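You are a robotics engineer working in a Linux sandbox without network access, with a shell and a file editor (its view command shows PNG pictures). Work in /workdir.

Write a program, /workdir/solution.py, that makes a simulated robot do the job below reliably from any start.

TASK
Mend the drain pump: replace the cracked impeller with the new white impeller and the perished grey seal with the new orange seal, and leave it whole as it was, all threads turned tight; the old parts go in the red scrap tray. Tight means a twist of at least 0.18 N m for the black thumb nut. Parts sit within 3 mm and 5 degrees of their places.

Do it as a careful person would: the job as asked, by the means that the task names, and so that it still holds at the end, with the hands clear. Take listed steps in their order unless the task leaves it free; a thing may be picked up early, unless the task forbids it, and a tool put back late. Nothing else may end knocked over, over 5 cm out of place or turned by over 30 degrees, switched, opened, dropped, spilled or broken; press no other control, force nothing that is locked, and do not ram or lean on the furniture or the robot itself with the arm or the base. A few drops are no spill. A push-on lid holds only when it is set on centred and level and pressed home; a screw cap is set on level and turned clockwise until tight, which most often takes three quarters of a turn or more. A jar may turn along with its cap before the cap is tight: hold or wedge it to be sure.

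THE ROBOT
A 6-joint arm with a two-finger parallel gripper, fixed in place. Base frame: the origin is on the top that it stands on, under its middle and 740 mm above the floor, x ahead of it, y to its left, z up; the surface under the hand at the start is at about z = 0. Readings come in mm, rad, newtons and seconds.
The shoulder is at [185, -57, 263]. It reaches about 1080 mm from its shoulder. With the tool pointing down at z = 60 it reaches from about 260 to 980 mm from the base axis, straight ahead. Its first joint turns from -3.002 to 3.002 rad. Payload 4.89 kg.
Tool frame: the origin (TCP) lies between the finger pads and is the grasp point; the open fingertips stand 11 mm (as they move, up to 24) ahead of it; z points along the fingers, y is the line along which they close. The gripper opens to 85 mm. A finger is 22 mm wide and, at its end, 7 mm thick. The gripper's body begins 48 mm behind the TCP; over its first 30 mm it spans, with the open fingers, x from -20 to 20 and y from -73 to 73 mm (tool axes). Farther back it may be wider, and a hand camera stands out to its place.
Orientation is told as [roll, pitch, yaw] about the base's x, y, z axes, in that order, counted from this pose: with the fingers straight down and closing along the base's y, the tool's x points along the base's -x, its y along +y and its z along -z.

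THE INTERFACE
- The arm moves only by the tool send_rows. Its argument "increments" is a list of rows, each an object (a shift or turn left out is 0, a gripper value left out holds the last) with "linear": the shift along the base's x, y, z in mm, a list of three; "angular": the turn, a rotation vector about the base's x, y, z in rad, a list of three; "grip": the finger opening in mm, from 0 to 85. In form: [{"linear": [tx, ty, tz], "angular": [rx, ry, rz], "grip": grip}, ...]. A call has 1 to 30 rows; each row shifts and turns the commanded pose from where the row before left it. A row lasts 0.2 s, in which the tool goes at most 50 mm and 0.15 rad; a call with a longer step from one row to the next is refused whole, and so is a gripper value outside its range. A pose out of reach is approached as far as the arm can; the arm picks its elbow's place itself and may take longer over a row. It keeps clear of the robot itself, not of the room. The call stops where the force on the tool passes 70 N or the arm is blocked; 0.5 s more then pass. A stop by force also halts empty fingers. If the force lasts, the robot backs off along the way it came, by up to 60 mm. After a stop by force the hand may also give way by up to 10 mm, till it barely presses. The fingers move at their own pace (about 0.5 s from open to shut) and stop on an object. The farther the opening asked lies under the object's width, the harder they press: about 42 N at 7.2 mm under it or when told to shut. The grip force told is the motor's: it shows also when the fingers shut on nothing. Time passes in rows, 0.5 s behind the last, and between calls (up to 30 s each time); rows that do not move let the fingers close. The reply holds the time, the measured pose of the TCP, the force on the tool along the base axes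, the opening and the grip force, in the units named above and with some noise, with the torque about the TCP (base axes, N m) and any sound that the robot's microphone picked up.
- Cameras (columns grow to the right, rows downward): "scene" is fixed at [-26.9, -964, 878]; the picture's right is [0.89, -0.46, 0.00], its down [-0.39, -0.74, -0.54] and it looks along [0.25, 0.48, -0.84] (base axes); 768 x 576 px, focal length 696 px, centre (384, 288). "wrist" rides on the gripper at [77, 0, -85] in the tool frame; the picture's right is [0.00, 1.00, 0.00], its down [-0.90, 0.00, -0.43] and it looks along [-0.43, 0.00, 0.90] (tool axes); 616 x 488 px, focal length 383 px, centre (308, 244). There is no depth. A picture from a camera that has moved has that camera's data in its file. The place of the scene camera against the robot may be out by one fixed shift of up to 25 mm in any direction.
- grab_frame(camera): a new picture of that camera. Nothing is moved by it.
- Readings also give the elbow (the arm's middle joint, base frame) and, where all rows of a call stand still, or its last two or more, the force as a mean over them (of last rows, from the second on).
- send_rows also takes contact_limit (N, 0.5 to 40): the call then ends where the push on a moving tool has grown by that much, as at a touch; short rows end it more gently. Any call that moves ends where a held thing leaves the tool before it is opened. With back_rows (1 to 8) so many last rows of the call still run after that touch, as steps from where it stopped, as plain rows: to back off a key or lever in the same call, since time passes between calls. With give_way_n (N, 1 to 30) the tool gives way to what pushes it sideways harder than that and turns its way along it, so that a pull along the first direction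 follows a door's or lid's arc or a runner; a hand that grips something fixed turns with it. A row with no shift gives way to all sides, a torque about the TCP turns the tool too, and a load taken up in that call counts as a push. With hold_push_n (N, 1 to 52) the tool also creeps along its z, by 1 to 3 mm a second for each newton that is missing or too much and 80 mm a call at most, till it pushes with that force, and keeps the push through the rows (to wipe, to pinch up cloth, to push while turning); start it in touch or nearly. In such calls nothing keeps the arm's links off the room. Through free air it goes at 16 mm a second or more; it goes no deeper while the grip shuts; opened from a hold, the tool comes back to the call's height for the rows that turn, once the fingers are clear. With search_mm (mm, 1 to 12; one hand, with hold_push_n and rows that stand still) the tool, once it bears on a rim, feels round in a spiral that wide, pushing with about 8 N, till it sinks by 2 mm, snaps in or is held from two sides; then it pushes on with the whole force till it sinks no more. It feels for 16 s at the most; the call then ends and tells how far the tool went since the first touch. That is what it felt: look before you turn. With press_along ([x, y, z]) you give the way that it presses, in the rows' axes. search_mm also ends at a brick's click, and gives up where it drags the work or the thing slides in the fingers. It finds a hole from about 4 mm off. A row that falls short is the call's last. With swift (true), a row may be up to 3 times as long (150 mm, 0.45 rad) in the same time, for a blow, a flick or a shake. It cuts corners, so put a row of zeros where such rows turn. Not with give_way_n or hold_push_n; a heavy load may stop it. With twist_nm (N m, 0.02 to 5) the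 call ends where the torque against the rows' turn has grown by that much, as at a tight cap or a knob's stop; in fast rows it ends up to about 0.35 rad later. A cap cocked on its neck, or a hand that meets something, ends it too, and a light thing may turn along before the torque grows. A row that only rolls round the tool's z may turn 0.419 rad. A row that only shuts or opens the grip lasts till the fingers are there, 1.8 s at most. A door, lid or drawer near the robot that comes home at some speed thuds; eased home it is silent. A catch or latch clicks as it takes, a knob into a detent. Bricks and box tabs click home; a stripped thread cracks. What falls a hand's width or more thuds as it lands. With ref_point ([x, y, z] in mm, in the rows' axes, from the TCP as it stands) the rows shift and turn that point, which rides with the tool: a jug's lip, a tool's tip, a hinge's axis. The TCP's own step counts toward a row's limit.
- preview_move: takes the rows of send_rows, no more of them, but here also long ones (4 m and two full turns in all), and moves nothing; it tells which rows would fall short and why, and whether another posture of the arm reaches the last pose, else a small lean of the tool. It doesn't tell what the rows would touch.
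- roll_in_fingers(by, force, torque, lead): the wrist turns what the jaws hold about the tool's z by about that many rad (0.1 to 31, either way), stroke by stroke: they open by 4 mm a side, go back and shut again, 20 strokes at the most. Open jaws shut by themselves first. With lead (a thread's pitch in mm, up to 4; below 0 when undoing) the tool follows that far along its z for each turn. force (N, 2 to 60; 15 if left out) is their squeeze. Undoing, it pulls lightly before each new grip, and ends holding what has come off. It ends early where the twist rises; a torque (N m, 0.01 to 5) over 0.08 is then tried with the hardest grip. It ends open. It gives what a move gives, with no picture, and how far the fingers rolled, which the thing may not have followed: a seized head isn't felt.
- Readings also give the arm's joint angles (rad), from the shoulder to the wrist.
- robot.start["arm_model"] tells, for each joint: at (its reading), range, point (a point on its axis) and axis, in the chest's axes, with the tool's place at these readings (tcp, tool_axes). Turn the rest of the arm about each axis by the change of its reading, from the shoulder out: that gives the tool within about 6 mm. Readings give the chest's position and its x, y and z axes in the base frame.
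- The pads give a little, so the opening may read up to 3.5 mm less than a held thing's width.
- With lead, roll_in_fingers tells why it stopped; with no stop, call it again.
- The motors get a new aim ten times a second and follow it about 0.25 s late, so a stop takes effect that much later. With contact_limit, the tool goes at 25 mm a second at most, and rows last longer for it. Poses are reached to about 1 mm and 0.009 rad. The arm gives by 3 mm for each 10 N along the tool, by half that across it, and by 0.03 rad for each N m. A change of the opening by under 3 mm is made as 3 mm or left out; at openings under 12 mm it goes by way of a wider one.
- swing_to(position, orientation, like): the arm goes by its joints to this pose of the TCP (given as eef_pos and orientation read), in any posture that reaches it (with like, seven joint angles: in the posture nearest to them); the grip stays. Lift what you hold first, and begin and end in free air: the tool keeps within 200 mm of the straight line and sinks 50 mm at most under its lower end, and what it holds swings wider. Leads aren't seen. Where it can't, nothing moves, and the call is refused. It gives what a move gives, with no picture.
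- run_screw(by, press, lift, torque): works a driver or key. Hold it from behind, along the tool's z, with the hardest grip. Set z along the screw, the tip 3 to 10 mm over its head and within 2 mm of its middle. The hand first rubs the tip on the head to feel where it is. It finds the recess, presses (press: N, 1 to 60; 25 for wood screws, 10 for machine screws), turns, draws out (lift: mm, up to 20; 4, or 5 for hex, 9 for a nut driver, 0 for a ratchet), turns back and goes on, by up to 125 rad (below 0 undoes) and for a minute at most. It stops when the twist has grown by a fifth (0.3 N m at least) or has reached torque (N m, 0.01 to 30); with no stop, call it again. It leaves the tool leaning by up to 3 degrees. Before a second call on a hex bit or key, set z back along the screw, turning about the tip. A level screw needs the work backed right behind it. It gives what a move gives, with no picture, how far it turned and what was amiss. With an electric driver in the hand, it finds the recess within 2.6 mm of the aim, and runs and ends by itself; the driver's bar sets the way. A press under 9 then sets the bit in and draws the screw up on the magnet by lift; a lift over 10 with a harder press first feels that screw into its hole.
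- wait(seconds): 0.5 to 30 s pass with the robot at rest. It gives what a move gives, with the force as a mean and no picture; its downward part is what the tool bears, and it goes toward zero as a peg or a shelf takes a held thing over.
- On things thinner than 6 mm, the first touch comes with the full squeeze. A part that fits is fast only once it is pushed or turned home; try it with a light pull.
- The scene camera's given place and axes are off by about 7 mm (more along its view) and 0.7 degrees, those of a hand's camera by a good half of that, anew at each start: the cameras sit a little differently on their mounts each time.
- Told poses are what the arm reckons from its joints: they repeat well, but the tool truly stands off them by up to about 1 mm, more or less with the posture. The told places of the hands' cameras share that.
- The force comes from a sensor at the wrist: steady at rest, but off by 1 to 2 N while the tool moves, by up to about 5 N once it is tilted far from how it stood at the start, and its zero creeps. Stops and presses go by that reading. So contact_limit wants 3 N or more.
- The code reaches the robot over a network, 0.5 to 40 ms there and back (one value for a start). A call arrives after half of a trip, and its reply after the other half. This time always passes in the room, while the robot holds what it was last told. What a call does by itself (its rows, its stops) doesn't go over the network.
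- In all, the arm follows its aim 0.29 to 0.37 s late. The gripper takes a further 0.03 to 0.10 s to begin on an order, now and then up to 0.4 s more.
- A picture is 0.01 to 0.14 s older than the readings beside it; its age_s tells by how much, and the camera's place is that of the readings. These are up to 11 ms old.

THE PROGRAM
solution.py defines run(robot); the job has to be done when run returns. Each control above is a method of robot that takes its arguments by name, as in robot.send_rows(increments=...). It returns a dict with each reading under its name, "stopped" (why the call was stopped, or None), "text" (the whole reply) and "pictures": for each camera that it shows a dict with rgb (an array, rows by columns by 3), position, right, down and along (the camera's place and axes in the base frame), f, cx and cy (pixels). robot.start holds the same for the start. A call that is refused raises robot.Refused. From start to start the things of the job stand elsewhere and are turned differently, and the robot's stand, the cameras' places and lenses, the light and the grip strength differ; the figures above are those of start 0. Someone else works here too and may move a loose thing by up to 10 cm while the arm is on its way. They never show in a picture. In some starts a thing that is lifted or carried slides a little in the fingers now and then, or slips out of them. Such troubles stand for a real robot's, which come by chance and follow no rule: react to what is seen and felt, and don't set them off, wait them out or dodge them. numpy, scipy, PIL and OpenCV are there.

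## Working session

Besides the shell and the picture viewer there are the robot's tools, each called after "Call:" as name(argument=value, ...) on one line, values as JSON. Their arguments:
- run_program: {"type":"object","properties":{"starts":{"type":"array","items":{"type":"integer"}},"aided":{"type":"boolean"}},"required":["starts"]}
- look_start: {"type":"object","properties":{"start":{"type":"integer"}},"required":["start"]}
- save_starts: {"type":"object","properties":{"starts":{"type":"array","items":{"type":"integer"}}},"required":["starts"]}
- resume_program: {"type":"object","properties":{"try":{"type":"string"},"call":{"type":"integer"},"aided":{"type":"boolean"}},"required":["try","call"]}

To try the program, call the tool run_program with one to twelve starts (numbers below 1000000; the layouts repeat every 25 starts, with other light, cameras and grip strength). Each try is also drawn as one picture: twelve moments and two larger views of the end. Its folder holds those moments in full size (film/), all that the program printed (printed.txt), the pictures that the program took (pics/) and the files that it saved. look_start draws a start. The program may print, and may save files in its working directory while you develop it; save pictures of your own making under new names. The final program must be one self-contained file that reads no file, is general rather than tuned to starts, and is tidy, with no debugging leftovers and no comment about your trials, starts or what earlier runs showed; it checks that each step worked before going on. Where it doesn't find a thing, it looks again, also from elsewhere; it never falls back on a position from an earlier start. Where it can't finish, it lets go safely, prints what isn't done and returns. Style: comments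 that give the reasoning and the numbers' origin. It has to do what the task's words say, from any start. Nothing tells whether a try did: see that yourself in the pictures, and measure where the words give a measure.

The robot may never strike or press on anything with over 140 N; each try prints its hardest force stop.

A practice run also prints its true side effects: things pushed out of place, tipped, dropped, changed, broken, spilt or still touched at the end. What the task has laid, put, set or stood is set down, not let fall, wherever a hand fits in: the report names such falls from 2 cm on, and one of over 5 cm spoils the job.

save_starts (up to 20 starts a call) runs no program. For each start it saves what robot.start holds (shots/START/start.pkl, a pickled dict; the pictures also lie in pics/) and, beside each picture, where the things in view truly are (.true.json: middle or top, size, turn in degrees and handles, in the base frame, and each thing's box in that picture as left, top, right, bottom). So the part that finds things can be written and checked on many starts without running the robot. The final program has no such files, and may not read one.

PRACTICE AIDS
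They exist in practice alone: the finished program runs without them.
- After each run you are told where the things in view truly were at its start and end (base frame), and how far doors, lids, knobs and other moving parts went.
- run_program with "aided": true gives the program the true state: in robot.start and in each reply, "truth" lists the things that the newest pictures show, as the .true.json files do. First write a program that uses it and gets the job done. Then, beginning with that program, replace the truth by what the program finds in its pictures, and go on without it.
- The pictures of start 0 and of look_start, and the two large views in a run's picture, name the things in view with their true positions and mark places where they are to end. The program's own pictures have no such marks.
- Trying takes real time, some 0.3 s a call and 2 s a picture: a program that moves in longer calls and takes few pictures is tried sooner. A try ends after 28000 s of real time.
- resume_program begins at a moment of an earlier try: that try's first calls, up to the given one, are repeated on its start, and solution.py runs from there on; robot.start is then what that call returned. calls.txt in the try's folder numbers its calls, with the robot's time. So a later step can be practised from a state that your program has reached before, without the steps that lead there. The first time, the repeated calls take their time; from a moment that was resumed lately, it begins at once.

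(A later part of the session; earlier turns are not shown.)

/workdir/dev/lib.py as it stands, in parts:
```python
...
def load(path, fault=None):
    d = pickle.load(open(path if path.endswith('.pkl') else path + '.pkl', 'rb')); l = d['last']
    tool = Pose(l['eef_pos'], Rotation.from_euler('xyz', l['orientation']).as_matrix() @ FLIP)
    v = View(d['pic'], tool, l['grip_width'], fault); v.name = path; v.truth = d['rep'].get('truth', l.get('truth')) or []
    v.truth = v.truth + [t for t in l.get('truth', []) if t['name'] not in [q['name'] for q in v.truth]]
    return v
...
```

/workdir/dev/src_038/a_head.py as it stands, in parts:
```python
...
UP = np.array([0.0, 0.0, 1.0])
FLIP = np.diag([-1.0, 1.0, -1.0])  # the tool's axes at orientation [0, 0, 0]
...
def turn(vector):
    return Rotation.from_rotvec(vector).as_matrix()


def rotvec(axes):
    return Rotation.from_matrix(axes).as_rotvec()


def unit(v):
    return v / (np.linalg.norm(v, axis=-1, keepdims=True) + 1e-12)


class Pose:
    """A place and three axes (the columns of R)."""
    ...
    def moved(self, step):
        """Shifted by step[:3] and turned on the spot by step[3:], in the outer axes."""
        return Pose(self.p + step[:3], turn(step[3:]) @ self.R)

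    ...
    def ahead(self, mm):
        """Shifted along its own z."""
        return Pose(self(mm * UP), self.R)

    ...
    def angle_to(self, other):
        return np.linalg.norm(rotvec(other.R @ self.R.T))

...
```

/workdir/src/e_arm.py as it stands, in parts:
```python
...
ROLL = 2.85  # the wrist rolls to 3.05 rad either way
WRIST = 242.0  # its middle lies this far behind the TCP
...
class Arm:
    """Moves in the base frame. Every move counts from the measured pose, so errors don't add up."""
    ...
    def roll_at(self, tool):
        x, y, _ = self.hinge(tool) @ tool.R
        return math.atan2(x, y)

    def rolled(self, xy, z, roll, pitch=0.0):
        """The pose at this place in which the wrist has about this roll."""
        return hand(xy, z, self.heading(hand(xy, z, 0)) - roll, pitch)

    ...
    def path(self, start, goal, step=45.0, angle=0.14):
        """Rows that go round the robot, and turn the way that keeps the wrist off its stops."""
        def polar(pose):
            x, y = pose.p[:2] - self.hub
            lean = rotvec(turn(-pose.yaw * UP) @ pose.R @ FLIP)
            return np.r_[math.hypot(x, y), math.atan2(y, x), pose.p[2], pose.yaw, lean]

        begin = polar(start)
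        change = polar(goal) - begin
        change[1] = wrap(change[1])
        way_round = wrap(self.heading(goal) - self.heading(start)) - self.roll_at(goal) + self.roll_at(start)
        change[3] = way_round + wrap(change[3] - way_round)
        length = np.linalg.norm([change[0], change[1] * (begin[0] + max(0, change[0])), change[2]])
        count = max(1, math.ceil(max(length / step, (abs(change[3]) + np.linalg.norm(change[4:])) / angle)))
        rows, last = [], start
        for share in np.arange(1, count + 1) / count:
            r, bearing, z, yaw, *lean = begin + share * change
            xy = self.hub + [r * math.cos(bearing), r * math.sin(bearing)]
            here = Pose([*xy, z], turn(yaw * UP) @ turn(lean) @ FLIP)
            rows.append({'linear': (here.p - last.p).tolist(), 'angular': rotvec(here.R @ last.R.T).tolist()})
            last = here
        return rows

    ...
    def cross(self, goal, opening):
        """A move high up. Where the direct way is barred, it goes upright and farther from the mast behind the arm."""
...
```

Call:
run_program(starts=[0,2,4,6,7,9,11,13,15,17,19,21], aided=true)

```text
start 0: the program ran to its end; ended at 1450 s after 745 calls; force stops 0; side effects: none; picture: runs/041_start0/film.png
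truly, at the start (base frame, mm): pump motor middle [246.0, -473.0, 70.0], turned -76.0 degrees; new orange seal middle [366.0, -293.0, 15.0], turned -47.0 degrees; grey pump chamber middle [233.0, -476.0, 110.0], turned -76.0 degrees; new white impeller middle [128.0, -357.0, 21.0], turned -79.0 degrees; black thumb nut middle [233.0, -420.0, 126.0], turned -76.0 degrees; black thumb nut middle [259.0, -525.0, 126.0], turned -76.0 degrees; tray top [192.0, -734.0, 13.0], turned -94.0 degrees
truly, at the end (base frame, mm): pump motor middle [246.0, -472.0, 70.0], turned -76.0 degrees; grey pump chamber middle [233.0, -476.0, 110.0], turned -76.0 degrees; new white impeller middle [246.0, -472.0, 100.0], turned 104.0 degrees; black thumb nut middle [233.0, -420.0, 132.0], turned -107.0 degrees; black thumb nut middle [259.0, -525.0, 132.0], turned 178.0 degrees; cracked impeller middle [190.0, -771.0, 25.0], turned -89.0 degrees; perished grey seal middle [195.0, -703.0, 19.0], turned 154.0 degrees; tray top [192.0, -734.0, 13.0], turned -94.0 degrees; pump repair board middle [257.0, -529.0, 5.0], turned -94.0 degrees; drain pump leaflet middle [527.0, -518.0, 133.0], turned -94.0 degrees; red scrap tray middle [192.0, -734.0, 23.0], turned -94.0 degrees
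HARNESS drop first thumb nut call 68
Mishap: the fingers lost the first thumb nut.
HARNESS drop second thumb nut call 174
Mishap: the fingers lost the second thumb nut.
HARNESS drop perished seal call 291
Mishap: the fingers lost the perished seal.
HARNESS drop new seal call 341
Mishap: the fingers lost the new seal.
HARNESS drop new impeller call 409
Mishap: the fingers lost the new impeller.
HARNESS drop chamber call 473
Mishap: the fingers lost the chamber.
HARNESS drop first thumb nut call 580
Mishap: the fingers lost the first thumb nut.
The pump is mended.
t 1450 wall 3122 cpu 275 calls 745

start 2: the program ran to its end; ended at 837 s after 516 calls; force stops 0; side effects: none; picture: runs/041_start2/film.png
truly, at the start (base frame, mm): pump motor middle [292.0, -550.0, 70.0], turned -60.0 degrees; new orange seal middle [335.0, -393.0, 15.0], turned -142.0 degrees; grey pump chamber middle [280.0, -557.0, 110.0], turned -60.0 degrees; new white impeller middle [215.0, -262.0, 21.0], turned -56.0 degrees; black thumb nut middle [265.0, -504.0, 126.0], turned -60.0 degrees; black thumb nut middle [319.0, -597.0, 126.0], turned -60.0 degrees; tray top [240.0, -754.0, 13.0], turned -91.0 degrees
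truly, at the end (base frame, mm): pump motor middle [292.0, -550.0, 70.0], turned -60.0 degrees; grey pump chamber middle [280.0, -558.0, 110.0], turned -60.0 degrees; new white impeller middle [292.0, -550.0, 100.0], turned -60.0 degrees; black thumb nut middle [265.0, -504.0, 132.0], turned 67.0 degrees; black thumb nut middle [319.0, -597.0, 132.0], turned 105.0 degrees; cracked impeller middle [239.0, -790.0, 25.0], turned -90.0 degrees; perished grey seal middle [242.0, -723.0, 19.0], turned -59.0 degrees; tray top [240.0, -754.0, 13.0], turned -91.0 degrees; pump repair board middle [294.0, -545.0, 5.0], turned -91.0 degrees; drain pump leaflet middle [575.0, -490.0, 133.0], turned -92.0 degrees; red scrap tray middle [240.0, -754.0, 23.0], turned -91.0 degrees
HARNESS drop first thumb nut call 73
Mishap: the fingers lost the first thumb nut.
HARNESS drop chamber call 189
Mishap: the fingers lost the chamber.
HARNESS drop perished seal call 275
Mishap: the fingers lost the perished seal.
HARNESS drop new seal call 332
Mishap: the fingers lost the new seal.
HARNESS drop chamber call 422
Mishap: the fingers lost the chamber.
The pump is mended.
t 837 wall 1921 cpu 72 calls 516

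start 4: the program ran to its end; ended at 837 s after 1312 calls; force stops 0; side effects: none; picture: runs/041_start4/film.png
truly, at the start (base frame, mm): pump motor middle [224.0, 478.0, 70.0], turned 110.0 degrees; new orange seal middle [212.0, 278.0, 15.0], turned 69.0 degrees; grey pump chamber middle [237.0, 482.0, 110.0], turned 110.0 degrees; new white impeller middle [309.0, 310.0, 21.0], turned -157.0 degrees; black thumb nut middle [243.0, 427.0, 126.0], turned 110.0 degrees; black thumb nut middle [205.0, 528.0, 126.0], turned 110.0 degrees; tray top [285.0, 676.0, 13.0], turned 95.0 degrees
truly, at the end (base frame, mm): pump motor middle [224.0, 478.0, 70.0], turned 110.0 degrees; new orange seal middle [167.0, 193.0, 15.0], turned 68.0 degrees; grey pump chamber middle [492.0, 535.0, 35.0], turned 60.0 degrees; new white impeller middle [309.0, 310.0, 21.0], turned -157.0 degrees; black thumb nut middle [392.0, 353.0, 18.0], turned -142.0 degrees; cracked impeller middle [289.0, 636.0, 25.0], turned 90.0 degrees; perished grey seal middle [283.0, 702.0, 19.0], turned 119.0 degrees; tray top [285.0, 676.0, 13.0], turned 95.0 degrees; drain pump leaflet middle [-33.0, 460.0, 133.0], turned 95.0 degrees; pump repair board middle [255.0, 462.0, 5.0], turned 95.0 degrees
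HARNESS drop chamber call 163
Mishap: the fingers lost the chamber.
Mishap: the picture doesn't show the new seal.
Mishap: the hand can't get at the new seal.
Mishap: the hand can't get at the new seal.
Mishap: the hand can't get at the new seal.
Mishap: the hand can't get at the new seal.
Mishap: the hand can't get at the new seal.
Mishap: the hand can't get at the new seal.
Mishap: the hand can't get at the new seal.
Stopped: the hand can't get at the new seal. Not done: fit the new seal; fit the new impeller; fit the chamber; fit the first thumb nut; fit the second thumb nut.
t 837 wall 2368 cpu 115 calls 1312

start 6: the program ran to its end; ended at 1284 s after 691 calls; force stops 0; side effects: wp chamber was dropped, not set down; picture: runs/041_start6/film.png
truly, at the start (base frame, mm): pump motor middle [304.0, -432.0, 70.0], turned -133.0 degrees; new orange seal middle [358.0, -267.0, 15.0], turned 151.0 degrees; grey pump chamber middle [294.0, -423.0, 110.0], turned -133.0 degrees; new white impeller middle [218.0, -256.0, 21.0], turned 110.0 degrees; black thumb nut middle [341.0, -392.0, 126.0], turned -133.0 degrees; black thumb nut middle [267.0, -471.0, 126.0], turned -133.0 degrees; tray top [270.0, -693.0, 13.0], turned -91.0 degrees; red scrap tray middle [270.0, -693.0, 23.0], turned -91.0 degrees; pump repair board middle [322.0, -483.0, 5.0], turned -91.0 degrees
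truly, at the end (base frame, mm): pump motor middle [304.0, -432.0, 70.0], turned -133.0 degrees; grey pump chamber middle [293.0, -422.0, 110.0], turned -134.0 degrees; new white impeller middle [304.0, -432.0, 100.0], turned 136.0 degrees; black thumb nut middle [341.0, -392.0, 132.0], turned 59.0 degrees; black thumb nut middle [267.0, -471.0, 132.0], turned 34.0 degrees; cracked impeller middle [270.0, -732.0, 25.0], turned -90.0 degrees; perished grey seal middle [271.0, -666.0, 19.0], turned 86.0 degrees; tray top [270.0, -693.0, 13.0], turned -91.0 degrees; pump repair board middle [322.0, -483.0, 5.0], turned -91.0 degrees; drain pump leaflet middle [595.0, -440.0, 133.0], turned -91.0 degrees; red scrap tray middle [270.0, -693.0, 23.0], turned -91.0 degrees
HARNESS drop second thumb nut call 128
Mishap: the fingers lost the second thumb nut.
HARNESS drop chamber call 182
Mishap: the fingers lost the chamber.
HARNESS drop perished seal call 316
Mishap: the fingers lost the perished seal.
HARNESS drop chamber call 449
Mishap: the fingers lost the chamber.
HARNESS drop chamber call 480
Mishap: the fingers lost the chamber.
HARNESS drop first thumb nut call 546
Mishap: the fingers lost the first thumb nut.
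HARNESS drop second thumb nut call 643
Mishap: the fingers lost the second thumb nut.
The pump is mended.
t 1284 wall 2739 cpu 206 calls 691

start 7: the program ran to its end; ended at 981 s after 602 calls; force stops 0; side effects: none; picture: runs/041_start7/film.png
truly, at the start (base frame, mm): pump motor middle [291.0, -440.0, 70.0], turned -75.0 degrees; new orange seal middle [325.0, -283.0, 15.0], turned 109.0 degrees; grey pump chamber middle [278.0, -443.0, 110.0], turned -75.0 degrees; new white impeller middle [166.0, -534.0, 21.0], turned -28.0 degrees; black thumb nut middle [277.0, -388.0, 126.0], turned -75.0 degrees; black thumb nut middle [305.0, -492.0, 126.0], turned -75.0 degrees; tray top [253.0, -703.0, 13.0], turned -89.0 degrees; red scrap tray middle [253.0, -703.0, 23.0], turned -89.0 degrees; pump repair board middle [300.0, -493.0, 5.0], turned -89.0 degrees
truly, at the end (base frame, mm): pump motor middle [291.0, -440.0, 70.0], turned -75.0 degrees; grey pump chamber middle [279.0, -443.0, 110.0], turned -75.0 degrees; new white impeller middle [291.0, -440.0, 100.0], turned 15.0 degrees; black thumb nut middle [277.0, -388.0, 132.0], turned -164.0 degrees; black thumb nut middle [305.0, -492.0, 132.0], turned 21.0 degrees; cracked impeller middle [253.0, -742.0, 25.0], turned -90.0 degrees; perished grey seal middle [254.0, -676.0, 19.0], turned -63.0 degrees; tray top [253.0, -703.0, 13.0], turned -89.0 degrees; pump repair board middle [301.0, -493.0, 5.0], turned -89.0 degrees; drain pump leaflet middle [569.0, -448.0, 133.0], turned -90.0 degrees; red scrap tray middle [253.0, -703.0, 23.0], turned -89.0 degrees
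HARNESS drop first thumb nut call 72
Mishap: the fingers lost the first thumb nut.
HARNESS drop first thumb nut call 118
Mishap: the fingers lost the first thumb nut.
HARNESS drop second thumb nut call 204
Mishap: the fingers lost the second thumb nut.
HARNESS drop perished seal call 323
Mishap: the fingers lost the perished seal.
HARNESS drop new seal call 380
Mishap: the fingers lost the new seal.
HARNESS drop first thumb nut call 519
Mishap: the fingers lost the first thumb nut.
The pump is mended.
t 980 wall 2206 cpu 80 calls 602

start 9: the program ran to its end; ended at 879 s after 536 calls; force stops 0; side effects: none; picture: runs/041_start9/film.png
truly, at the start (base frame, mm): pump motor middle [328.0, -571.0, 70.0], turned -97.0 degrees; new orange seal middle [357.0, -416.0, 15.0], turned -43.0 degrees; grey pump chamber middle [314.0, -570.0, 110.0], turned -97.0 degrees; new white impeller middle [174.0, -344.0, 21.0], turned -145.0 degrees; black thumb nut middle [334.0, -518.0, 126.0], turned -97.0 degrees; black thumb nut middle [321.0, -625.0, 126.0], turned -97.0 degrees; cracked impeller middle [328.0, -571.0, 100.0], turned -97.0 degrees; perished grey seal middle [328.0, -571.0, 81.0], turned -97.0 degrees; tray top [199.0, -771.0, 13.0], turned -93.0 degrees; drain pump leaflet middle [548.0, -532.0, 133.0], turned -95.0 degrees; pump repair board middle [259.0, -564.0, 5.0], turned -93.0 degrees
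truly, at the end (base frame, mm): pump motor middle [327.0, -571.0, 70.0], turned -97.0 degrees; grey pump chamber middle [313.0, -570.0, 110.0], turned -97.0 degrees; new white impeller middle [327.0, -571.0, 100.0], turned 84.0 degrees; black thumb nut middle [334.0, -518.0, 132.0], turned 26.0 degrees; black thumb nut middle [321.0, -625.0, 132.0], turned -141.0 degrees; cracked impeller middle [198.0, -809.0, 25.0], turned -89.0 degrees; perished grey seal middle [201.0, -743.0, 19.0], turned -120.0 degrees; tray top [199.0, -771.0, 13.0], turned -93.0 degrees; drain pump leaflet middle [548.0, -532.0, 133.0], turned -95.0 degrees; pump repair board middle [259.0, -564.0, 5.0], turned -93.0 degrees; red scrap tray middle [199.0, -771.0, 23.0], turned -93.0 degrees
HARNESS drop first thumb nut call 64
Mishap: the fingers lost the first thumb nut.
HARNESS drop chamber call 189
Mishap: the fingers lost the chamber.
HARNESS drop new impeller call 350
Mishap: the fingers lost the new impeller.
HARNESS drop second thumb nut call 484
Mishap: the fingers lost the second thumb nut.
The pump is mended.
t 879 wall 2059 cpu 62 calls 536

start 11: the program ran to its end; ended at 990 s after 586 calls; force stops 0; side effects: none; picture: runs/041_start11/film.png
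truly, at the start (base frame, mm): pump motor middle [266.0, -472.0, 70.0], turned -59.0 degrees; new orange seal middle [249.0, -310.0, 15.0], turned -120.0 degrees; grey pump chamber middle [255.0, -478.0, 110.0], turned -59.0 degrees; new white impeller middle [123.0, -332.0, 21.0], turned -37.0 degrees; black thumb nut middle [238.0, -425.0, 126.0], turned -59.0 degrees; black thumb nut middle [294.0, -518.0, 126.0], turned -59.0 degrees; tray top [167.0, -683.0, 13.0], turned -93.0 degrees
truly, at the end (base frame, mm): pump motor middle [266.0, -471.0, 70.0], turned -59.0 degrees; grey pump chamber middle [254.0, -478.0, 110.0], turned -59.0 degrees; new white impeller middle [266.0, -471.0, 100.0], turned -58.0 degrees; black thumb nut middle [238.0, -425.0, 132.0], turned -150.0 degrees; black thumb nut middle [294.0, -517.0, 132.0], turned -113.0 degrees; cracked impeller middle [165.0, -721.0, 25.0], turned -30.0 degrees; perished grey seal middle [167.0, -656.0, 19.0], turned -84.0 degrees; tray top [167.0, -683.0, 13.0], turned -93.0 degrees; pump repair board middle [228.0, -476.0, 5.0], turned -93.0 degrees; drain pump leaflet middle [512.0, -494.0, 133.0], turned -95.0 degrees; red scrap tray middle [167.0, -683.0, 23.0], turned -93.0 degrees
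HARNESS drop cracked impeller call 184
Mishap: the fingers lost the cracked impeller.
HARNESS drop perished seal call 245
Mishap: the fingers lost the perished seal.
HARNESS drop new seal call 304
Mishap: the fingers lost the new seal.
HARNESS drop new impeller call 380
Mishap: the fingers lost the new impeller.
Mishap: the new impeller went on askew.
HARNESS drop chamber call 452
Mishap: the fingers lost the chamber.
HARNESS drop second thumb nut call 539
Mishap: the fingers lost the second thumb nut.
The pump is mended.
t 990 wall 2229 cpu 115 calls 586

start 13: the program ran to its end; ended at 1086 s after 591 calls; force stops 0; side effects: none; picture: runs/041_start13/film.png
truly, at the start (base frame, mm): pump motor middle [279.0, -423.0, 70.0], turned -113.0 degrees; new orange seal middle [371.0, -241.0, 15.0], turned 9.0 degrees; grey pump chamber middle [266.0, -418.0, 110.0], turned -113.0 degrees; new white impeller middle [133.0, -392.0, 21.0], turned -17.0 degrees; black thumb nut middle [300.0, -374.0, 126.0], turned -113.0 degrees; black thumb nut middle [257.0, -473.0, 126.0], turned -113.0 degrees; tray top [226.0, -691.0, 13.0], turned -88.0 degrees; pump repair board middle [270.0, -479.0, 5.0], turned -88.0 degrees
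truly, at the end (base frame, mm): pump motor middle [279.0, -423.0, 70.0], turned -113.0 degrees; grey pump chamber middle [267.0, -418.0, 110.0], turned -113.0 degrees; new white impeller middle [279.0, -423.0, 100.0], turned -23.0 degrees; black thumb nut middle [300.0, -374.0, 132.0], turned 133.0 degrees; black thumb nut middle [258.0, -473.0, 132.0], turned 44.0 degrees; cracked impeller middle [227.0, -728.0, 25.0], turned -150.0 degrees; perished grey seal middle [225.0, -662.0, 19.0], turned -122.0 degrees; tray top [227.0, -691.0, 13.0], turned -88.0 degrees; pump repair board middle [270.0, -479.0, 5.0], turned -88.0 degrees; drain pump leaflet middle [547.0, -375.0, 133.0], turned -86.0 degrees; red scrap tray middle [227.0, -691.0, 23.0], turned -88.0 degrees
HARNESS drop chamber call 154
Mishap: the fingers lost the chamber.
HARNESS drop cracked impeller call 264
Mishap: the fingers lost the cracked impeller.
HARNESS drop new seal call 361
Mishap: the fingers lost the new seal.
HARNESS drop chamber call 468
Mishap: the fingers lost the chamber.
The pump is mended.
t 1086 wall 2425 cpu 183 calls 591

start 15: the program ran to its end; ended at 1039 s after 619 calls; force stops 0; side effects: none; picture: runs/041_start15/film.png
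truly, at the start (base frame, mm): pump motor middle [167.0, -511.0, 70.0], turned -84.0 degrees; new orange seal middle [320.0, -468.0, 15.0], turned 126.0 degrees; grey pump chamber middle [154.0, -512.0, 110.0], turned -84.0 degrees; new white impeller middle [174.0, -244.0, 21.0], turned 98.0 degrees; black thumb nut middle [161.0, -457.0, 126.0], turned -84.0 degrees; black thumb nut middle [174.0, -564.0, 126.0], turned -84.0 degrees; tray top [175.0, -702.0, 13.0], turned -91.0 degrees; red scrap tray middle [175.0, -702.0, 23.0], turned -91.0 degrees; pump repair board middle [230.0, -493.0, 5.0], turned -91.0 degrees
truly, at the end (base frame, mm): pump motor middle [167.0, -510.0, 70.0], turned -84.0 degrees; grey pump chamber middle [153.0, -512.0, 110.0], turned -83.0 degrees; new white impeller middle [167.0, -510.0, 100.0], turned 96.0 degrees; black thumb nut middle [161.0, -457.0, 132.0], turned -91.0 degrees; black thumb nut middle [173.0, -564.0, 132.0], turned -128.0 degrees; cracked impeller middle [174.0, -740.0, 25.0], turned -90.0 degrees; perished grey seal middle [175.0, -674.0, 19.0], turned 90.0 degrees; tray top [174.0, -702.0, 13.0], turned -91.0 degrees; pump repair board middle [229.0, -493.0, 5.0], turned -91.0 degrees; red scrap tray middle [174.0, -702.0, 23.0], turned -91.0 degrees; drain pump leaflet middle [516.0, -439.0, 133.0], turned -93.0 degrees
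HARNESS drop first thumb nut call 69
Mishap: the fingers lost the first thumb nut.
HARNESS drop first thumb nut call 105
Mishap: the fingers lost the first thumb nut.
HARNESS drop chamber call 220
Mishap: the fingers lost the chamber.
HARNESS drop perished seal call 314
Mishap: the fingers lost the perished seal.
HARNESS drop chamber call 458
Mishap: the fingers lost the chamber.
HARNESS drop first thumb nut call 522
Mishap: the fingers lost the first thumb nut.
Mishap: the picture doesn't show the second thumb nut.
The pump is mended.
t 1039 wall 2363 cpu 103 calls 619

start 17: the program ran to its end; ended at 1019 s after 599 calls; force stops 0; side effects: none; picture: runs/041_start17/film.png
truly, at the start (base frame, mm): pump motor middle [346.0, -428.0, 70.0], turned -115.0 degrees; new orange seal middle [419.0, -228.0, 15.0], turned 43.0 degrees; grey pump chamber middle [334.0, -423.0, 110.0], turned -115.0 degrees; new white impeller middle [319.0, -199.0, 21.0], turned 173.0 degrees; black thumb nut middle [369.0, -379.0, 126.0], turned -115.0 degrees; black thumb nut middle [323.0, -477.0, 126.0], turned -115.0 degrees; tray top [297.0, -689.0, 13.0], turned -85.0 degrees; red scrap tray middle [297.0, -689.0, 23.0], turned -85.0 degrees
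truly, at the end (base frame, mm): pump motor middle [346.0, -428.0, 70.0], turned -115.0 degrees; grey pump chamber middle [334.0, -423.0, 110.0], turned -115.0 degrees; new white impeller middle [346.0, -428.0, 100.0], turned 155.0 degrees; black thumb nut middle [369.0, -379.0, 132.0], turned 164.0 degrees; black thumb nut middle [323.0, -477.0, 132.0], turned -165.0 degrees; cracked impeller middle [300.0, -726.0, 25.0], turned -89.0 degrees; perished grey seal middle [294.0, -661.0, 19.0], turned -127.0 degrees; tray top [297.0, -689.0, 13.0], turned -85.0 degrees; drain pump leaflet middle [595.0, -424.0, 133.0], turned -85.0 degrees; pump repair board middle [329.0, -476.0, 5.0], turned -85.0 degrees; red scrap tray middle [297.0, -689.0, 23.0], turned -85.0 degrees
HARNESS drop first thumb nut call 75
Mishap: the fingers lost the first thumb nut.
HARNESS drop chamber call 184
Mishap: the fingers lost the chamber.
HARNESS drop new impeller call 352
Mishap: the fingers lost the new impeller.
Mishap: the fingers lost the chamber.
The pump is mended.
t 1019 wall 2290 cpu 112 calls 599

start 19: the program ran to its end; ended at 906 s after 535 calls; force stops 0; side effects: none; picture: runs/041_start19/film.png
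truly, at the start (base frame, mm): pump motor middle [322.0, -537.0, 70.0], turned -64.0 degrees; new orange seal middle [403.0, -336.0, 15.0], turned -66.0 degrees; grey pump chamber middle [310.0, -543.0, 110.0], turned -64.0 degrees; new white impeller middle [211.0, -377.0, 21.0], turned 148.0 degrees; black thumb nut middle [298.0, -489.0, 126.0], turned -64.0 degrees; black thumb nut middle [346.0, -586.0, 126.0], turned -64.0 degrees; tray top [275.0, -747.0, 13.0], turned -86.0 degrees; pump repair board middle [311.0, -534.0, 5.0], turned -86.0 degrees
truly, at the end (base frame, mm): pump motor middle [322.0, -537.0, 70.0], turned -64.0 degrees; grey pump chamber middle [311.0, -543.0, 110.0], turned -63.0 degrees; new white impeller middle [322.0, -537.0, 100.0], turned -62.0 degrees; black thumb nut middle [298.0, -488.0, 132.0], turned -55.0 degrees; black thumb nut middle [346.0, -585.0, 132.0], turned 71.0 degrees; cracked impeller middle [278.0, -784.0, 25.0], turned -90.0 degrees; perished grey seal middle [273.0, -720.0, 19.0], turned -63.0 degrees; tray top [275.0, -747.0, 13.0], turned -86.0 degrees; pump repair board middle [311.0, -534.0, 5.0], turned -86.0 degrees; drain pump leaflet middle [577.0, -444.0, 133.0], turned -86.0 degrees; red scrap tray middle [275.0, -747.0, 23.0], turned -86.0 degrees
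HARNESS drop second thumb nut call 128
Mishap: the fingers lost the second thumb nut.
HARNESS drop chamber call 179
Mishap: the fingers lost the chamber.
HARNESS drop new seal call 294
Mishap: the fingers lost the new seal.
HARNESS drop new impeller call 340
Mishap: the fingers lost the new impeller.
Mishap: the picture doesn't show the new impeller.
HARNESS drop first thumb nut call 461
Mishap: the fingers lost the first thumb nut.
The pump is mended.
t 906 wall 2042 cpu 70 calls 535

start 21: the program ran to its end; ended at 999 s after 587 calls; force stops 0; side effects: none; picture: runs/041_start21/film.png
truly, at the start (base frame, mm): pump motor middle [325.0, -413.0, 70.0], turned -94.0 degrees; new orange seal middle [338.0, -198.0, 15.0], turned 42.0 degrees; grey pump chamber middle [312.0, -412.0, 110.0], turned -94.0 degrees; new white impeller middle [155.0, -445.0, 21.0], turned 16.0 degrees; black thumb nut middle [329.0, -359.0, 126.0], turned -94.0 degrees; black thumb nut middle [322.0, -467.0, 126.0], turned -94.0 degrees; tray top [255.0, -664.0, 13.0], turned -86.0 degrees
truly, at the end (base frame, mm): pump motor middle [326.0, -413.0, 70.0], turned -94.0 degrees; grey pump chamber middle [313.0, -413.0, 110.0], turned -93.0 degrees; new white impeller middle [326.0, -413.0, 100.0], turned -3.0 degrees; black thumb nut middle [329.0, -359.0, 132.0], turned 122.0 degrees; black thumb nut middle [322.0, -466.0, 132.0], turned 47.0 degrees; cracked impeller middle [257.0, -701.0, 25.0], turned -90.0 degrees; perished grey seal middle [254.0, -638.0, 19.0], turned 128.0 degrees; tray top [255.0, -664.0, 13.0], turned -86.0 degrees; pump repair board middle [292.0, -451.0, 5.0], turned -86.0 degrees; drain pump leaflet middle [572.0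, -425.0, 133.0], turned -84.0 degrees; red scrap tray middle [255.0, -664.0, 23.0], turned -86.0 degrees
HARNESS drop first thumb nut call 70
Mishap: the fingers lost the first thumb nut.
HARNESS drop second thumb nut call 152
Mishap: the fingers lost the second thumb nut.
HARNESS drop cracked impeller call 246
Mishap: the fingers lost the cracked impeller.
HARNESS drop perished seal call 313
Mishap: the fingers lost the perished seal.
Mishap: the picture doesn't show the new seal.
HARNESS drop chamber call 476
Mishap: the fingers lost the chamber.
HARNESS drop first thumb nut call 505
Mishap: the fingers lost the first thumb nut.
The pump is mended.
t 999 wall 2236 cpu 99 calls 587
```

```bash
cd /workdir; grep -n "new seal\|orange" runs/041_start4/log.txt | head -30 | cut -c1-170; awk '/pick_up new seal/{c++} c==2' runs/041_start4/log.txt | grep preview | cut -c1-230 | sed 's/^ *[0-9]* *[0-9.]* w *[0-9]* *//' | head -50; grep -l "orange seal" runs/*_start{4,29,54,79}/log.txt
```

```text
5:   1    0.0 w   1       TRUTH new orange seal [([212.0, 278.0, 15.0], 69.0, 0)]
57:  24   34.5 w  66  > spot new seal (View, View, View, View)
64:  24   34.5 w  67   = sightings (View, View, View, View) new seal Chart arr -> ((0.95, <210.6 277.5 9.0 y-0.001 l0.000>), (0.53, <207.2 270.1 9.0 y0.000 l0.000>), (0.4
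752: 273  462.5 w1132 > put_on new seal
753: 273  462.5 w1132  > fetch new seal
754: 273  462.5 w1132   > pick_up new seal
760: 276  462.5 w1133    > line_up new seal 16
764: 279  472.8 w1147         TRUTH new orange seal [([167.0, 193.0, 15.0], 68.0, 0)]
766: 280  472.8 w1149     > follow new seal View
770: 280  472.8 w1149    ! line_up Lost("the picture doesn't show the new seal")
771: 280  472.8 w1149   ! pick_up Lost("the picture doesn't show the new seal")
772: 280  472.8 w1149  ! fetch Lost("the picture doesn't show the new seal")
773: 280  472.8 w1149 ! put_on Lost("the picture doesn't show the new seal")
778: 282  475.3 w1153  > locate new seal
809: 310  517.3 w1240   > found new seal <165.8 192.8 21.4 y2.096 l0.037>v <210.6 277.5 9.0 y-0.001 l0.000>
810: 310  517.3 w1240    > record new seal loose <166.0 192.6 9.0 y2.470 l0.000>
811: 310  517.3 w1240 > put_on new seal
812: 310  517.3 w1240  > fetch new seal
813: 310  517.3 w1240   > pick_up new seal
931: 426  517.3 w1331   ! pick_up Lost("the hand can't get at the new seal")
932: 426  517.3 w1331  ! fetch Lost("the hand can't get at the new seal")
933: 426  517.3 w1331 ! put_on Lost("the hand can't get at the new seal")
937: 427  526.9 w1332  > locate new seal
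971: 458  568.2 w1410   > found new seal <166.2 192.5 21.8 y-1.128 l0.003>v <166.0 192.6 9.0 y2.470 l0.000>
972: 458  568.2 w1410    > record new seal loose <166.2 192.4 9.0 y1.885 l0.000>
973: 458  568.2 w1410 > put_on new seal
974: 458  568.2 w1410  > fetch new seal
975: 458  568.2 w1410   > pick_up new seal
1090: 571  568.2 w1487   ! pick_up Lost("the hand can't get at the new seal")
1091: 571  568.2 w1487  ! fetch Lost("the hand can't get at the new seal")
. preview row 2, 3, 4, 5, 6 (row 2: the arm would meet the robot's body; short by 62.0 mm and 0.017 rad; no clear posture reaches the last pose from here; it do
. preview row 2, 3, 4, 5, 6 (row 2: the arm would meet the robot's body; short by 45.0 mm and 0.0 rad; another posture of the arm reaches the last pose)
. preview row 3, 4, 5, 6, 7 (row 3: the arm would meet the robot's body; short by 64.0 mm and 0.035 rad; no clear posture reaches the last pose from here; it do
. preview row 4, 5, 6, 7, 8 (row 4: the arm would meet the robot's body; short by 33.0 mm and 0.0 rad; another posture of the arm reaches the last pose)
. preview row 3, 4, 5, 6, 7, 8, 9 (row 3: the arm would meet the robot's body; short by 5.0 mm and 0.157 rad; no clear posture reaches the last pose from here; 
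. preview row 3, 4, 5, 6, 7, 8, 9 (row 3: the arm would meet the robot's body; short by 11.0 mm and 0.436 rad; no clear posture reaches the last pose from here;
. preview row 4, 5, 6, 7, 8, 9, 10 (row 4: the arm would meet the robot's body; short by 11.0 mm and 0.524 rad; no clear posture reaches the last pose from here
. preview row 8, 9, 10 (row 8: the arm would meet the robot's body; short by 59.0 mm and 0.0 rad; another posture of the arm reaches the last pose)
. preview row 9, 10, 11 (row 9: the arm would meet the robot's body; short by 63.0 mm and 0.0 rad; another posture of the arm reaches the last pose)
. preview row 9, 10, 11, 12 (row 9: the arm would meet the robot's body; short by 11.0 mm and 0.0 rad; another posture of the arm reaches the last pose)
. preview row 10, 11, 12, 13 (row 10: the arm would meet the robot's body; short by 21.0 mm and 0.0 rad; another posture of the arm reaches the last pose)
. preview row 1, 2, 3, 4, 5, 6 (row 1: the arm would meet the robot's body; short by 9.0 mm and 0.07 rad; no clear posture reaches the last pose from here; it d
. preview row 2, 3, 4, 5, 6 (row 2: the arm would meet the robot's body; short by 42.0 mm and 0.0 rad; another posture of the arm reaches the last pose)
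. preview row 1, 2, 3, 4, 5, 6 (row 1: the arm would meet the robot's body; short by 13.0 mm and 0.105 rad; no clear posture reaches the last pose from here; it
. preview row 2, 3, 4, 5, 6, 7 (row 2: the arm would meet the robot's body; short by 18.0 mm and 0.349 rad; no clear posture reaches the last pose from here; it
. preview row 1, 2, 3, 4, 5, 6, 7 (row 1: the arm would meet the robot's body; short by 5.0 mm and 0.087 rad; no clear posture reaches the last pose from here; 
. preview row 2, 3, 4, 5, 6, 7, 8 (row 2: the arm would meet the robot's body; short by 3.0 mm and 0.087 rad; no clear posture reaches the last pose from here; 
. preview row 1, 2, 3, 4, 5, 6, 7, 8 (row 1: the arm would meet the robot's body; short by 2.0 mm and 0.07 rad; no clear posture reaches the last pose from here
. preview row 4, 5, 6, 7, 8, 9 (row 4: the arm would meet the robot's body; short by 5.0 mm and 0.227 rad; no clear posture reaches the last pose from here; it 
. preview row 2, 3, 4, 5, 6, 7, 8, 9 (row 2: the arm would meet the robot's body; short by 10.0 mm and 0.454 rad; no clear posture reaches the last pose from he
. preview row 2, 3, 4, 5, 6, 7, 8, 9, 10 (row 2: the arm would meet the robot's body; short by 6.0 mm and 0.384 rad; no clear posture reaches the last pose from
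. preview row 5, 6, 7, 8, 9, 10 (row 5: the arm would meet the robot's body; short by 3.0 mm and 0.157 rad; no clear posture reaches the last pose from here; it
. preview row 2, 3, 4, 5, 6, 7, 8, 9, 10, 11 (row 2: the arm would meet the robot's body; short by 3.0 mm and 0.192 rad; another posture of the arm reaches the 
. preview row 5, 6, 7, 8, 9, 10, 11 (row 5: the arm would meet the robot's body; short by 3.0 mm and 0.192 rad; no clear posture reaches the last pose from here
. preview row 3, 4, 5, 8, 9, 10 (row 3: the arm would meet the robot's body; short by 6.0 mm and 0.506 rad; another posture of the arm reaches the last pose)
. preview row 5, 6, 7, 8, 9, 10, 11 (row 5: the arm would meet the robot's body; short by 5.0 mm and 0.454 rad; no clear posture reaches the last pose from here
. preview row 8, 9, 10, 11 (row 8: the arm would meet the robot's body; short by 11.0 mm and 0.0 rad; another posture of the arm reaches the last pose)
. preview row 5, 6, 7, 8, 9, 10, 11, 12 (row 5: the arm would meet the robot's body; short by 2.0 mm and 0.14 rad; no clear posture reaches the last pose from h
. preview row 8, 9, 10, 11, 12, 13 (row 8: the arm would meet the robot's body; short by 3.0 mm and 0.297 rad; another posture of the arm reaches the last pose)
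. preview row 6, 7, 8, 9, 10, 11, 12, 13 (row 6: the arm would meet the robot's body; short by 3.0 mm and 0.297 rad; no clear posture reaches the last pose from
. preview row 7, 8, 9, 10, 11, 12, 13, 14 (row 7: the arm would meet the robot's body; short by 1.0 mm and 0.122 rad; another posture of the arm reaches the las
. preview row 7, 8, 9, 10, 11, 12, 13, 14 (row 7: the arm would meet the robot's body; short by 3.0 mm and 0.332 rad; another posture of the arm reaches the las
. preview row 1, 2, 3, 4, 5, 6 (row 1: the arm would meet the robot's body; short by 8.0 mm and 0.105 rad; no clear posture reaches the last pose from here; it 
. preview row 2, 3, 4, 5, 6, 7 (row 2: the arm would meet the robot's body; short by 16.0 mm and 0.436 rad; no clear posture reaches the last pose from here; it
. preview row 1, 2, 3, 4, 5, 6 (row 1: the arm would meet the robot's body; short by 10.0 mm and 0.122 rad; no clear posture reaches the last pose from here; it
. preview row 2, 3, 4, 5, 6, 7, 8 (row 2: the arm would meet the robot's body; short by 7.0 mm and 0.297 rad; no clear posture reaches the last pose from here; 
. preview row 1, 2, 3, 4, 5, 6 (row 1: the arm would meet the robot's body; short by 22.0 mm and 0.297 rad; no clear posture reaches the last pose from here; it
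. preview row 1, 2, 3, 4, 5, 6, 7 (row 1: the arm would meet the robot's body; short by 9.0 mm and 0.262 rad; no clear posture reaches the last pose from here; 
. preview row 2, 3, 4, 5, 6, 7, 8, 9 (row 2: the arm would meet the robot's body; short by 1.0 mm and 0.052 rad; no clear posture reaches the last pose from her
. preview row 1, 2, 3, 4, 5, 6, 7, 8 (row 1: the arm would meet the robot's body; short by 5.0 mm and 0.227 rad; no clear posture reaches the last pose from her
. preview row 1, 2, 3, 4, 5, 6, 7, 8, 9 (row 1: the arm would meet the robot's body; short by 3.0 mm and 0.175 rad; no clear posture reaches the last pose from 
. preview row 1, 2, 3, 4, 5, 6, 7, 8, 9, 10 (row 1: the arm would meet the robot's body; short by 1.0 mm and 0.087 rad; another posture of the arm reaches the l
. preview row 4, 5, 6, 7, 8, 9, 10 (row 4: the arm would meet the robot's body; short by 3.0 mm and 0.262 rad; no clear posture reaches the last pose from here)
. preview row 2, 3, 4, 5, 6, 7, 8, 9, 10, 11 (row 2: the arm would meet the robot's body; short by 5.0 mm and 0.454 rad; another posture of the arm reaches the 
. preview row 2, 3, 4, 5, 6, 7, 8, 9, 10, 11, 12 (row 2: the arm would meet the robot's body; short by 3.0 mm and 0.297 rad; another posture of the arm reaches 
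. preview row 5, 6, 7, 8, 9, 10, 11 (row 5: the arm would meet the robot's body; short by 1.0 mm and 0.122 rad; no clear posture reaches the last pose from here
. preview row 3, 4, 5, 6, 7, 8, 9, 10, 11, 12, 13 (row 3: the arm would meet the robot's body; short by 4.0 mm and 0.471 rad; another posture of the arm reaches
. preview row 5, 6, 7, 8, 9, 10, 11, 12 (row 5: the arm would meet the robot's body; short by 1.0 mm and 0.07 rad; no clear posture reaches the last pose from h
. preview row 7, 8, 9, 10, 11, 12, 13 (row 7: the arm would meet the robot's body; short by 2.0 mm and 0.262 rad; no clear posture reaches the last pose from he
. preview row 6, 7, 8, 9, 10, 11, 12, 13 (row 6: the arm would meet the robot's body; short by 4.0 mm and 0.454 rad; no clear posture reaches the last pose from
runs/018_start4/log.txt
runs/023_start4/log.txt
runs/041_start4/log.txtgrep: runs/*_start79/log.txt: No such file or directory
```

View /workdir/runs/041_start4/film.png

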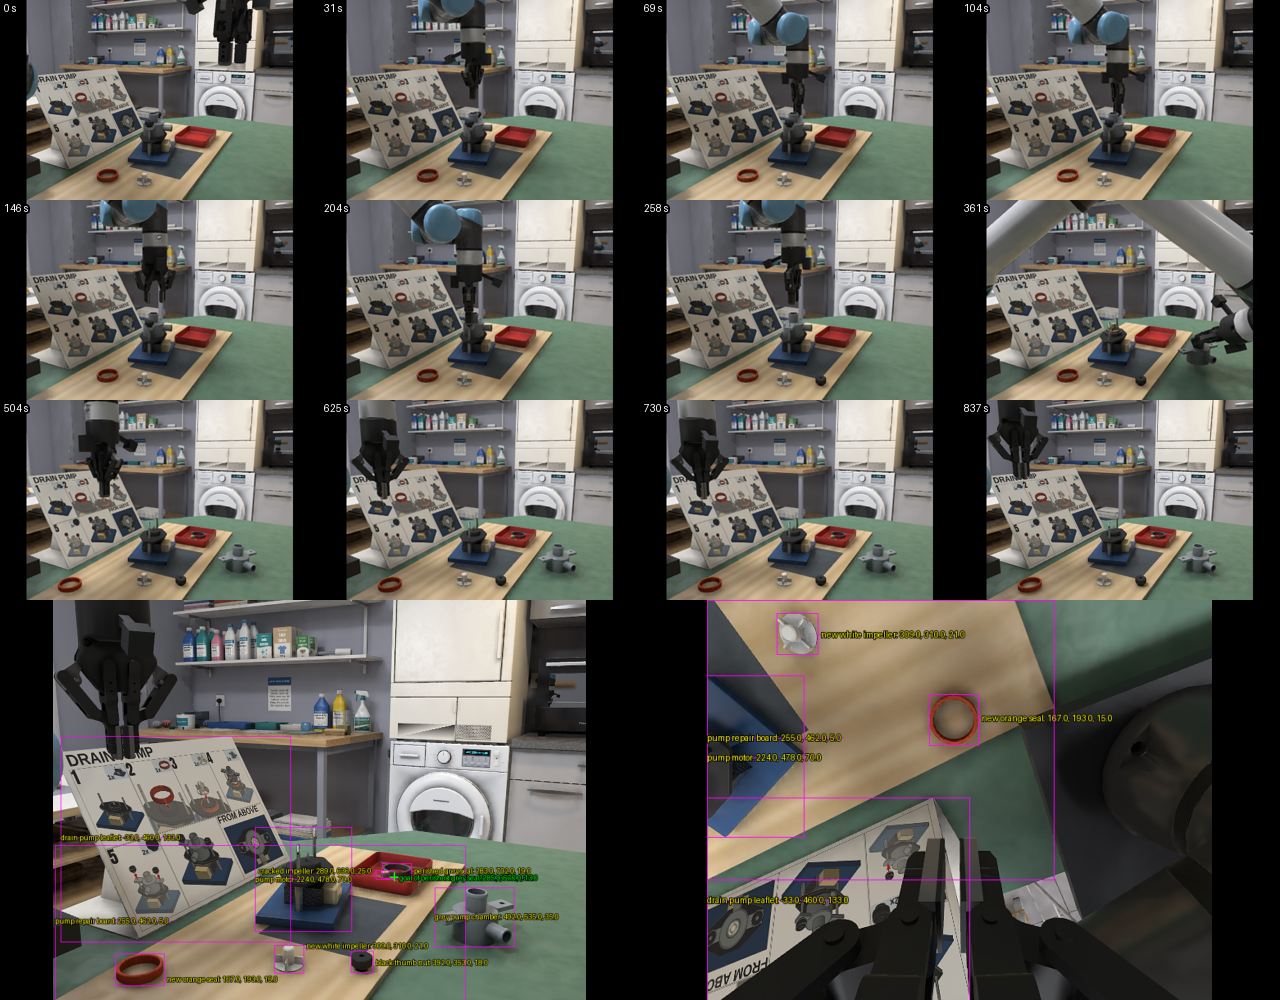

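```bash
cd /workdir && cat runs/023_start4/printed.txt; grep -n "orange\|pick_up new seal" runs/023_start4/log.txt | head -8 | cut -c1-170; awk '/pick_up new seal/{c++} c==2' runs/023_start4/log.txt | head -60 | cut -c1-200 | grep -v "= fit"; echo; awk '/pick_up new seal/{c++} c==2' runs/041_start4/log.txt | grep preview | cut -c1-130 | sed 's/^ *[0-9]* *[0-9.]* w *[0-9]* *. preview//' | awk 'NR>50' | sed 's/the arm would meet the robot.s body/body/' | awk 'length($0)>0' | cut -c1-70 | grep -v ", .*, .*, .*, .*, "; python3 -c "
import pickle,numpy as np
s=pickle.load(open('/workdir/shots/4/start.pkl','rb')); print(s['chest position'], s['chest axes'], s['arm_model']['point'][0])"
```

```text
HARNESS drop first thumb nut call 66
Mishap: the fingers lost the first thumb nut.
HARNESS drop chamber call 172
Mishap: the fingers lost the chamber.
HARNESS drop cracked impeller call 222
Mishap: the fingers lost the cracked impeller.
HARNESS drop new impeller call 353
Mishap: the fingers lost the new impeller.
HARNESS drop first thumb nut call 441
Mishap: the fingers lost the first thumb nut.
The pump is mended.
t 833 wall 2113 cpu 60 calls 501
5:   1    0.0 w   1       TRUTH new orange seal [([212.0, 278.0, 15.0], 69.0, 0)]
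790: 296  499.6 w1340   > pick_up new seal
812: 307  515.4 w1363         TRUTH new orange seal [([212.0, 278.0, 15.0], 68.0, 0)]
820: 309  518.1 w1372           TRUTH new orange seal [([212.0, 278.0, 40.0], 68.0, 0)]
825: 310  519.7 w1377        TRUTH new orange seal [([211.0, 278.0, 180.0], 68.0, 0)]
827: 311  521.9 w1382        TRUTH new orange seal [([224.0, 478.0, 179.0], 118.0, 0)]
829: 312  525.5 w1392        TRUTH new orange seal [([224.0, 478.0, 105.0], 118.0, 1)]
839: 314  526.4 w1395        TRUTH new orange seal [([224.0, 477.0, 101.0], 118.0, 0)]

[-0.0, 0.1, 263.0] [[1.0, 0.0, 0.0], [0.0, 1.0, 0.0], [0.0, 0.0, 1.0]] [60.0, 0.0, 0.0]
```

```bash
cd /workdir && python3 - <<'EOF'
p='/workdir/src/e_arm.py'; s=open(p).read()
s=s.replace('''        """Rows that go round the robot, and turn the way that keeps the wrist off its stops."""
        def polar(pose):
            x, y = pose.p[:2] - self.hub
            lean = rotvec(turn(-pose.yaw * UP) @ pose.R @ FLIP)
            return np.r_[math.hypot(x, y), math.atan2(y, x), pose.p[2], pose.yaw, lean]
''','''        """Rows that go round the robot, and turn the way that keeps the wrist off its stops.

        The lean is counted from the bearing, not from the hand's turn, so that the wrist doesn't swing about.
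        """
        def polar(pose):
            x, y = pose.p[:2] - self.hub
            bearing, lean = math.atan2(y, x), pose.lean * unit(np.cross(pose.R[:, 2], UP))
            yaw = Pose(pose.p, turn(-lean) @ pose.R).yaw
            return np.r_[math.hypot(x, y), bearing, pose.p[2], yaw, turn(-bearing * UP) @ lean]
''')
s=s.replace("here = Pose([*xy, z], turn(yaw * UP) @ turn(lean) @ FLIP)","here = Pose([*xy, z], turn(turn(bearing * UP) @ lean) @ turn(yaw * UP) @ FLIP)")
open(p,'w').write(s)
EOF
cat > /tmp/a.py <<'EOF'
exec(open('/workdir/dev/lib.py').read())
class R: start = pickle.load(open('/workdir/shots/4/start.pkl', 'rb'))
arm = Arm(R); rng = np.random.default_rng(0); worst = np.zeros(5)
def rnd():
    while True:
        b = rng.uniform(-1.6, 1.6); t = arm.rolled(arm.hub + rng.uniform(330, 750) * np.array([math.cos(b), math.sin(b)]), 300, rng.uniform(-2.8, 2.8), rng.choice([0, rng.uniform(-.6, 1.05)]))
        t = t.moved(np.r_[0, 0, 0, rng.normal(0, rng.choice([0.002, 0.3]), 3)])
        if t.lean < 1.05 and abs(arm.roll_at(t)) < ROLL - 0.3 * t.lean and np.linalg.norm(t.ahead(-WRIST).p[:2] - arm.hub) > 290: return t
for _ in range(1500):
    a, b = rnd(), rnd(); t = a; roll = 0; rmin = 1e9; big = 0
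    for row in arm.path(a, b):
        t = t.moved(np.r_[row['linear'], row['angular']]); roll = max(roll, abs(arm.roll_at(t))); rmin = min(rmin, np.linalg.norm(t.ahead(-WRIST).p[:2] - arm.hub)); big = max(big, np.linalg.norm(row['angular']))
    worst = np.maximum(worst, [np.linalg.norm(t.p - b.p), t.angle_to(b), roll, 290 - rmin, big])
print(worst.round(4).tolist())
EOF
python3 /tmp/a.py
```

```text
[0.0, 0.0, 3.129, 0.0, 0.1543]
```

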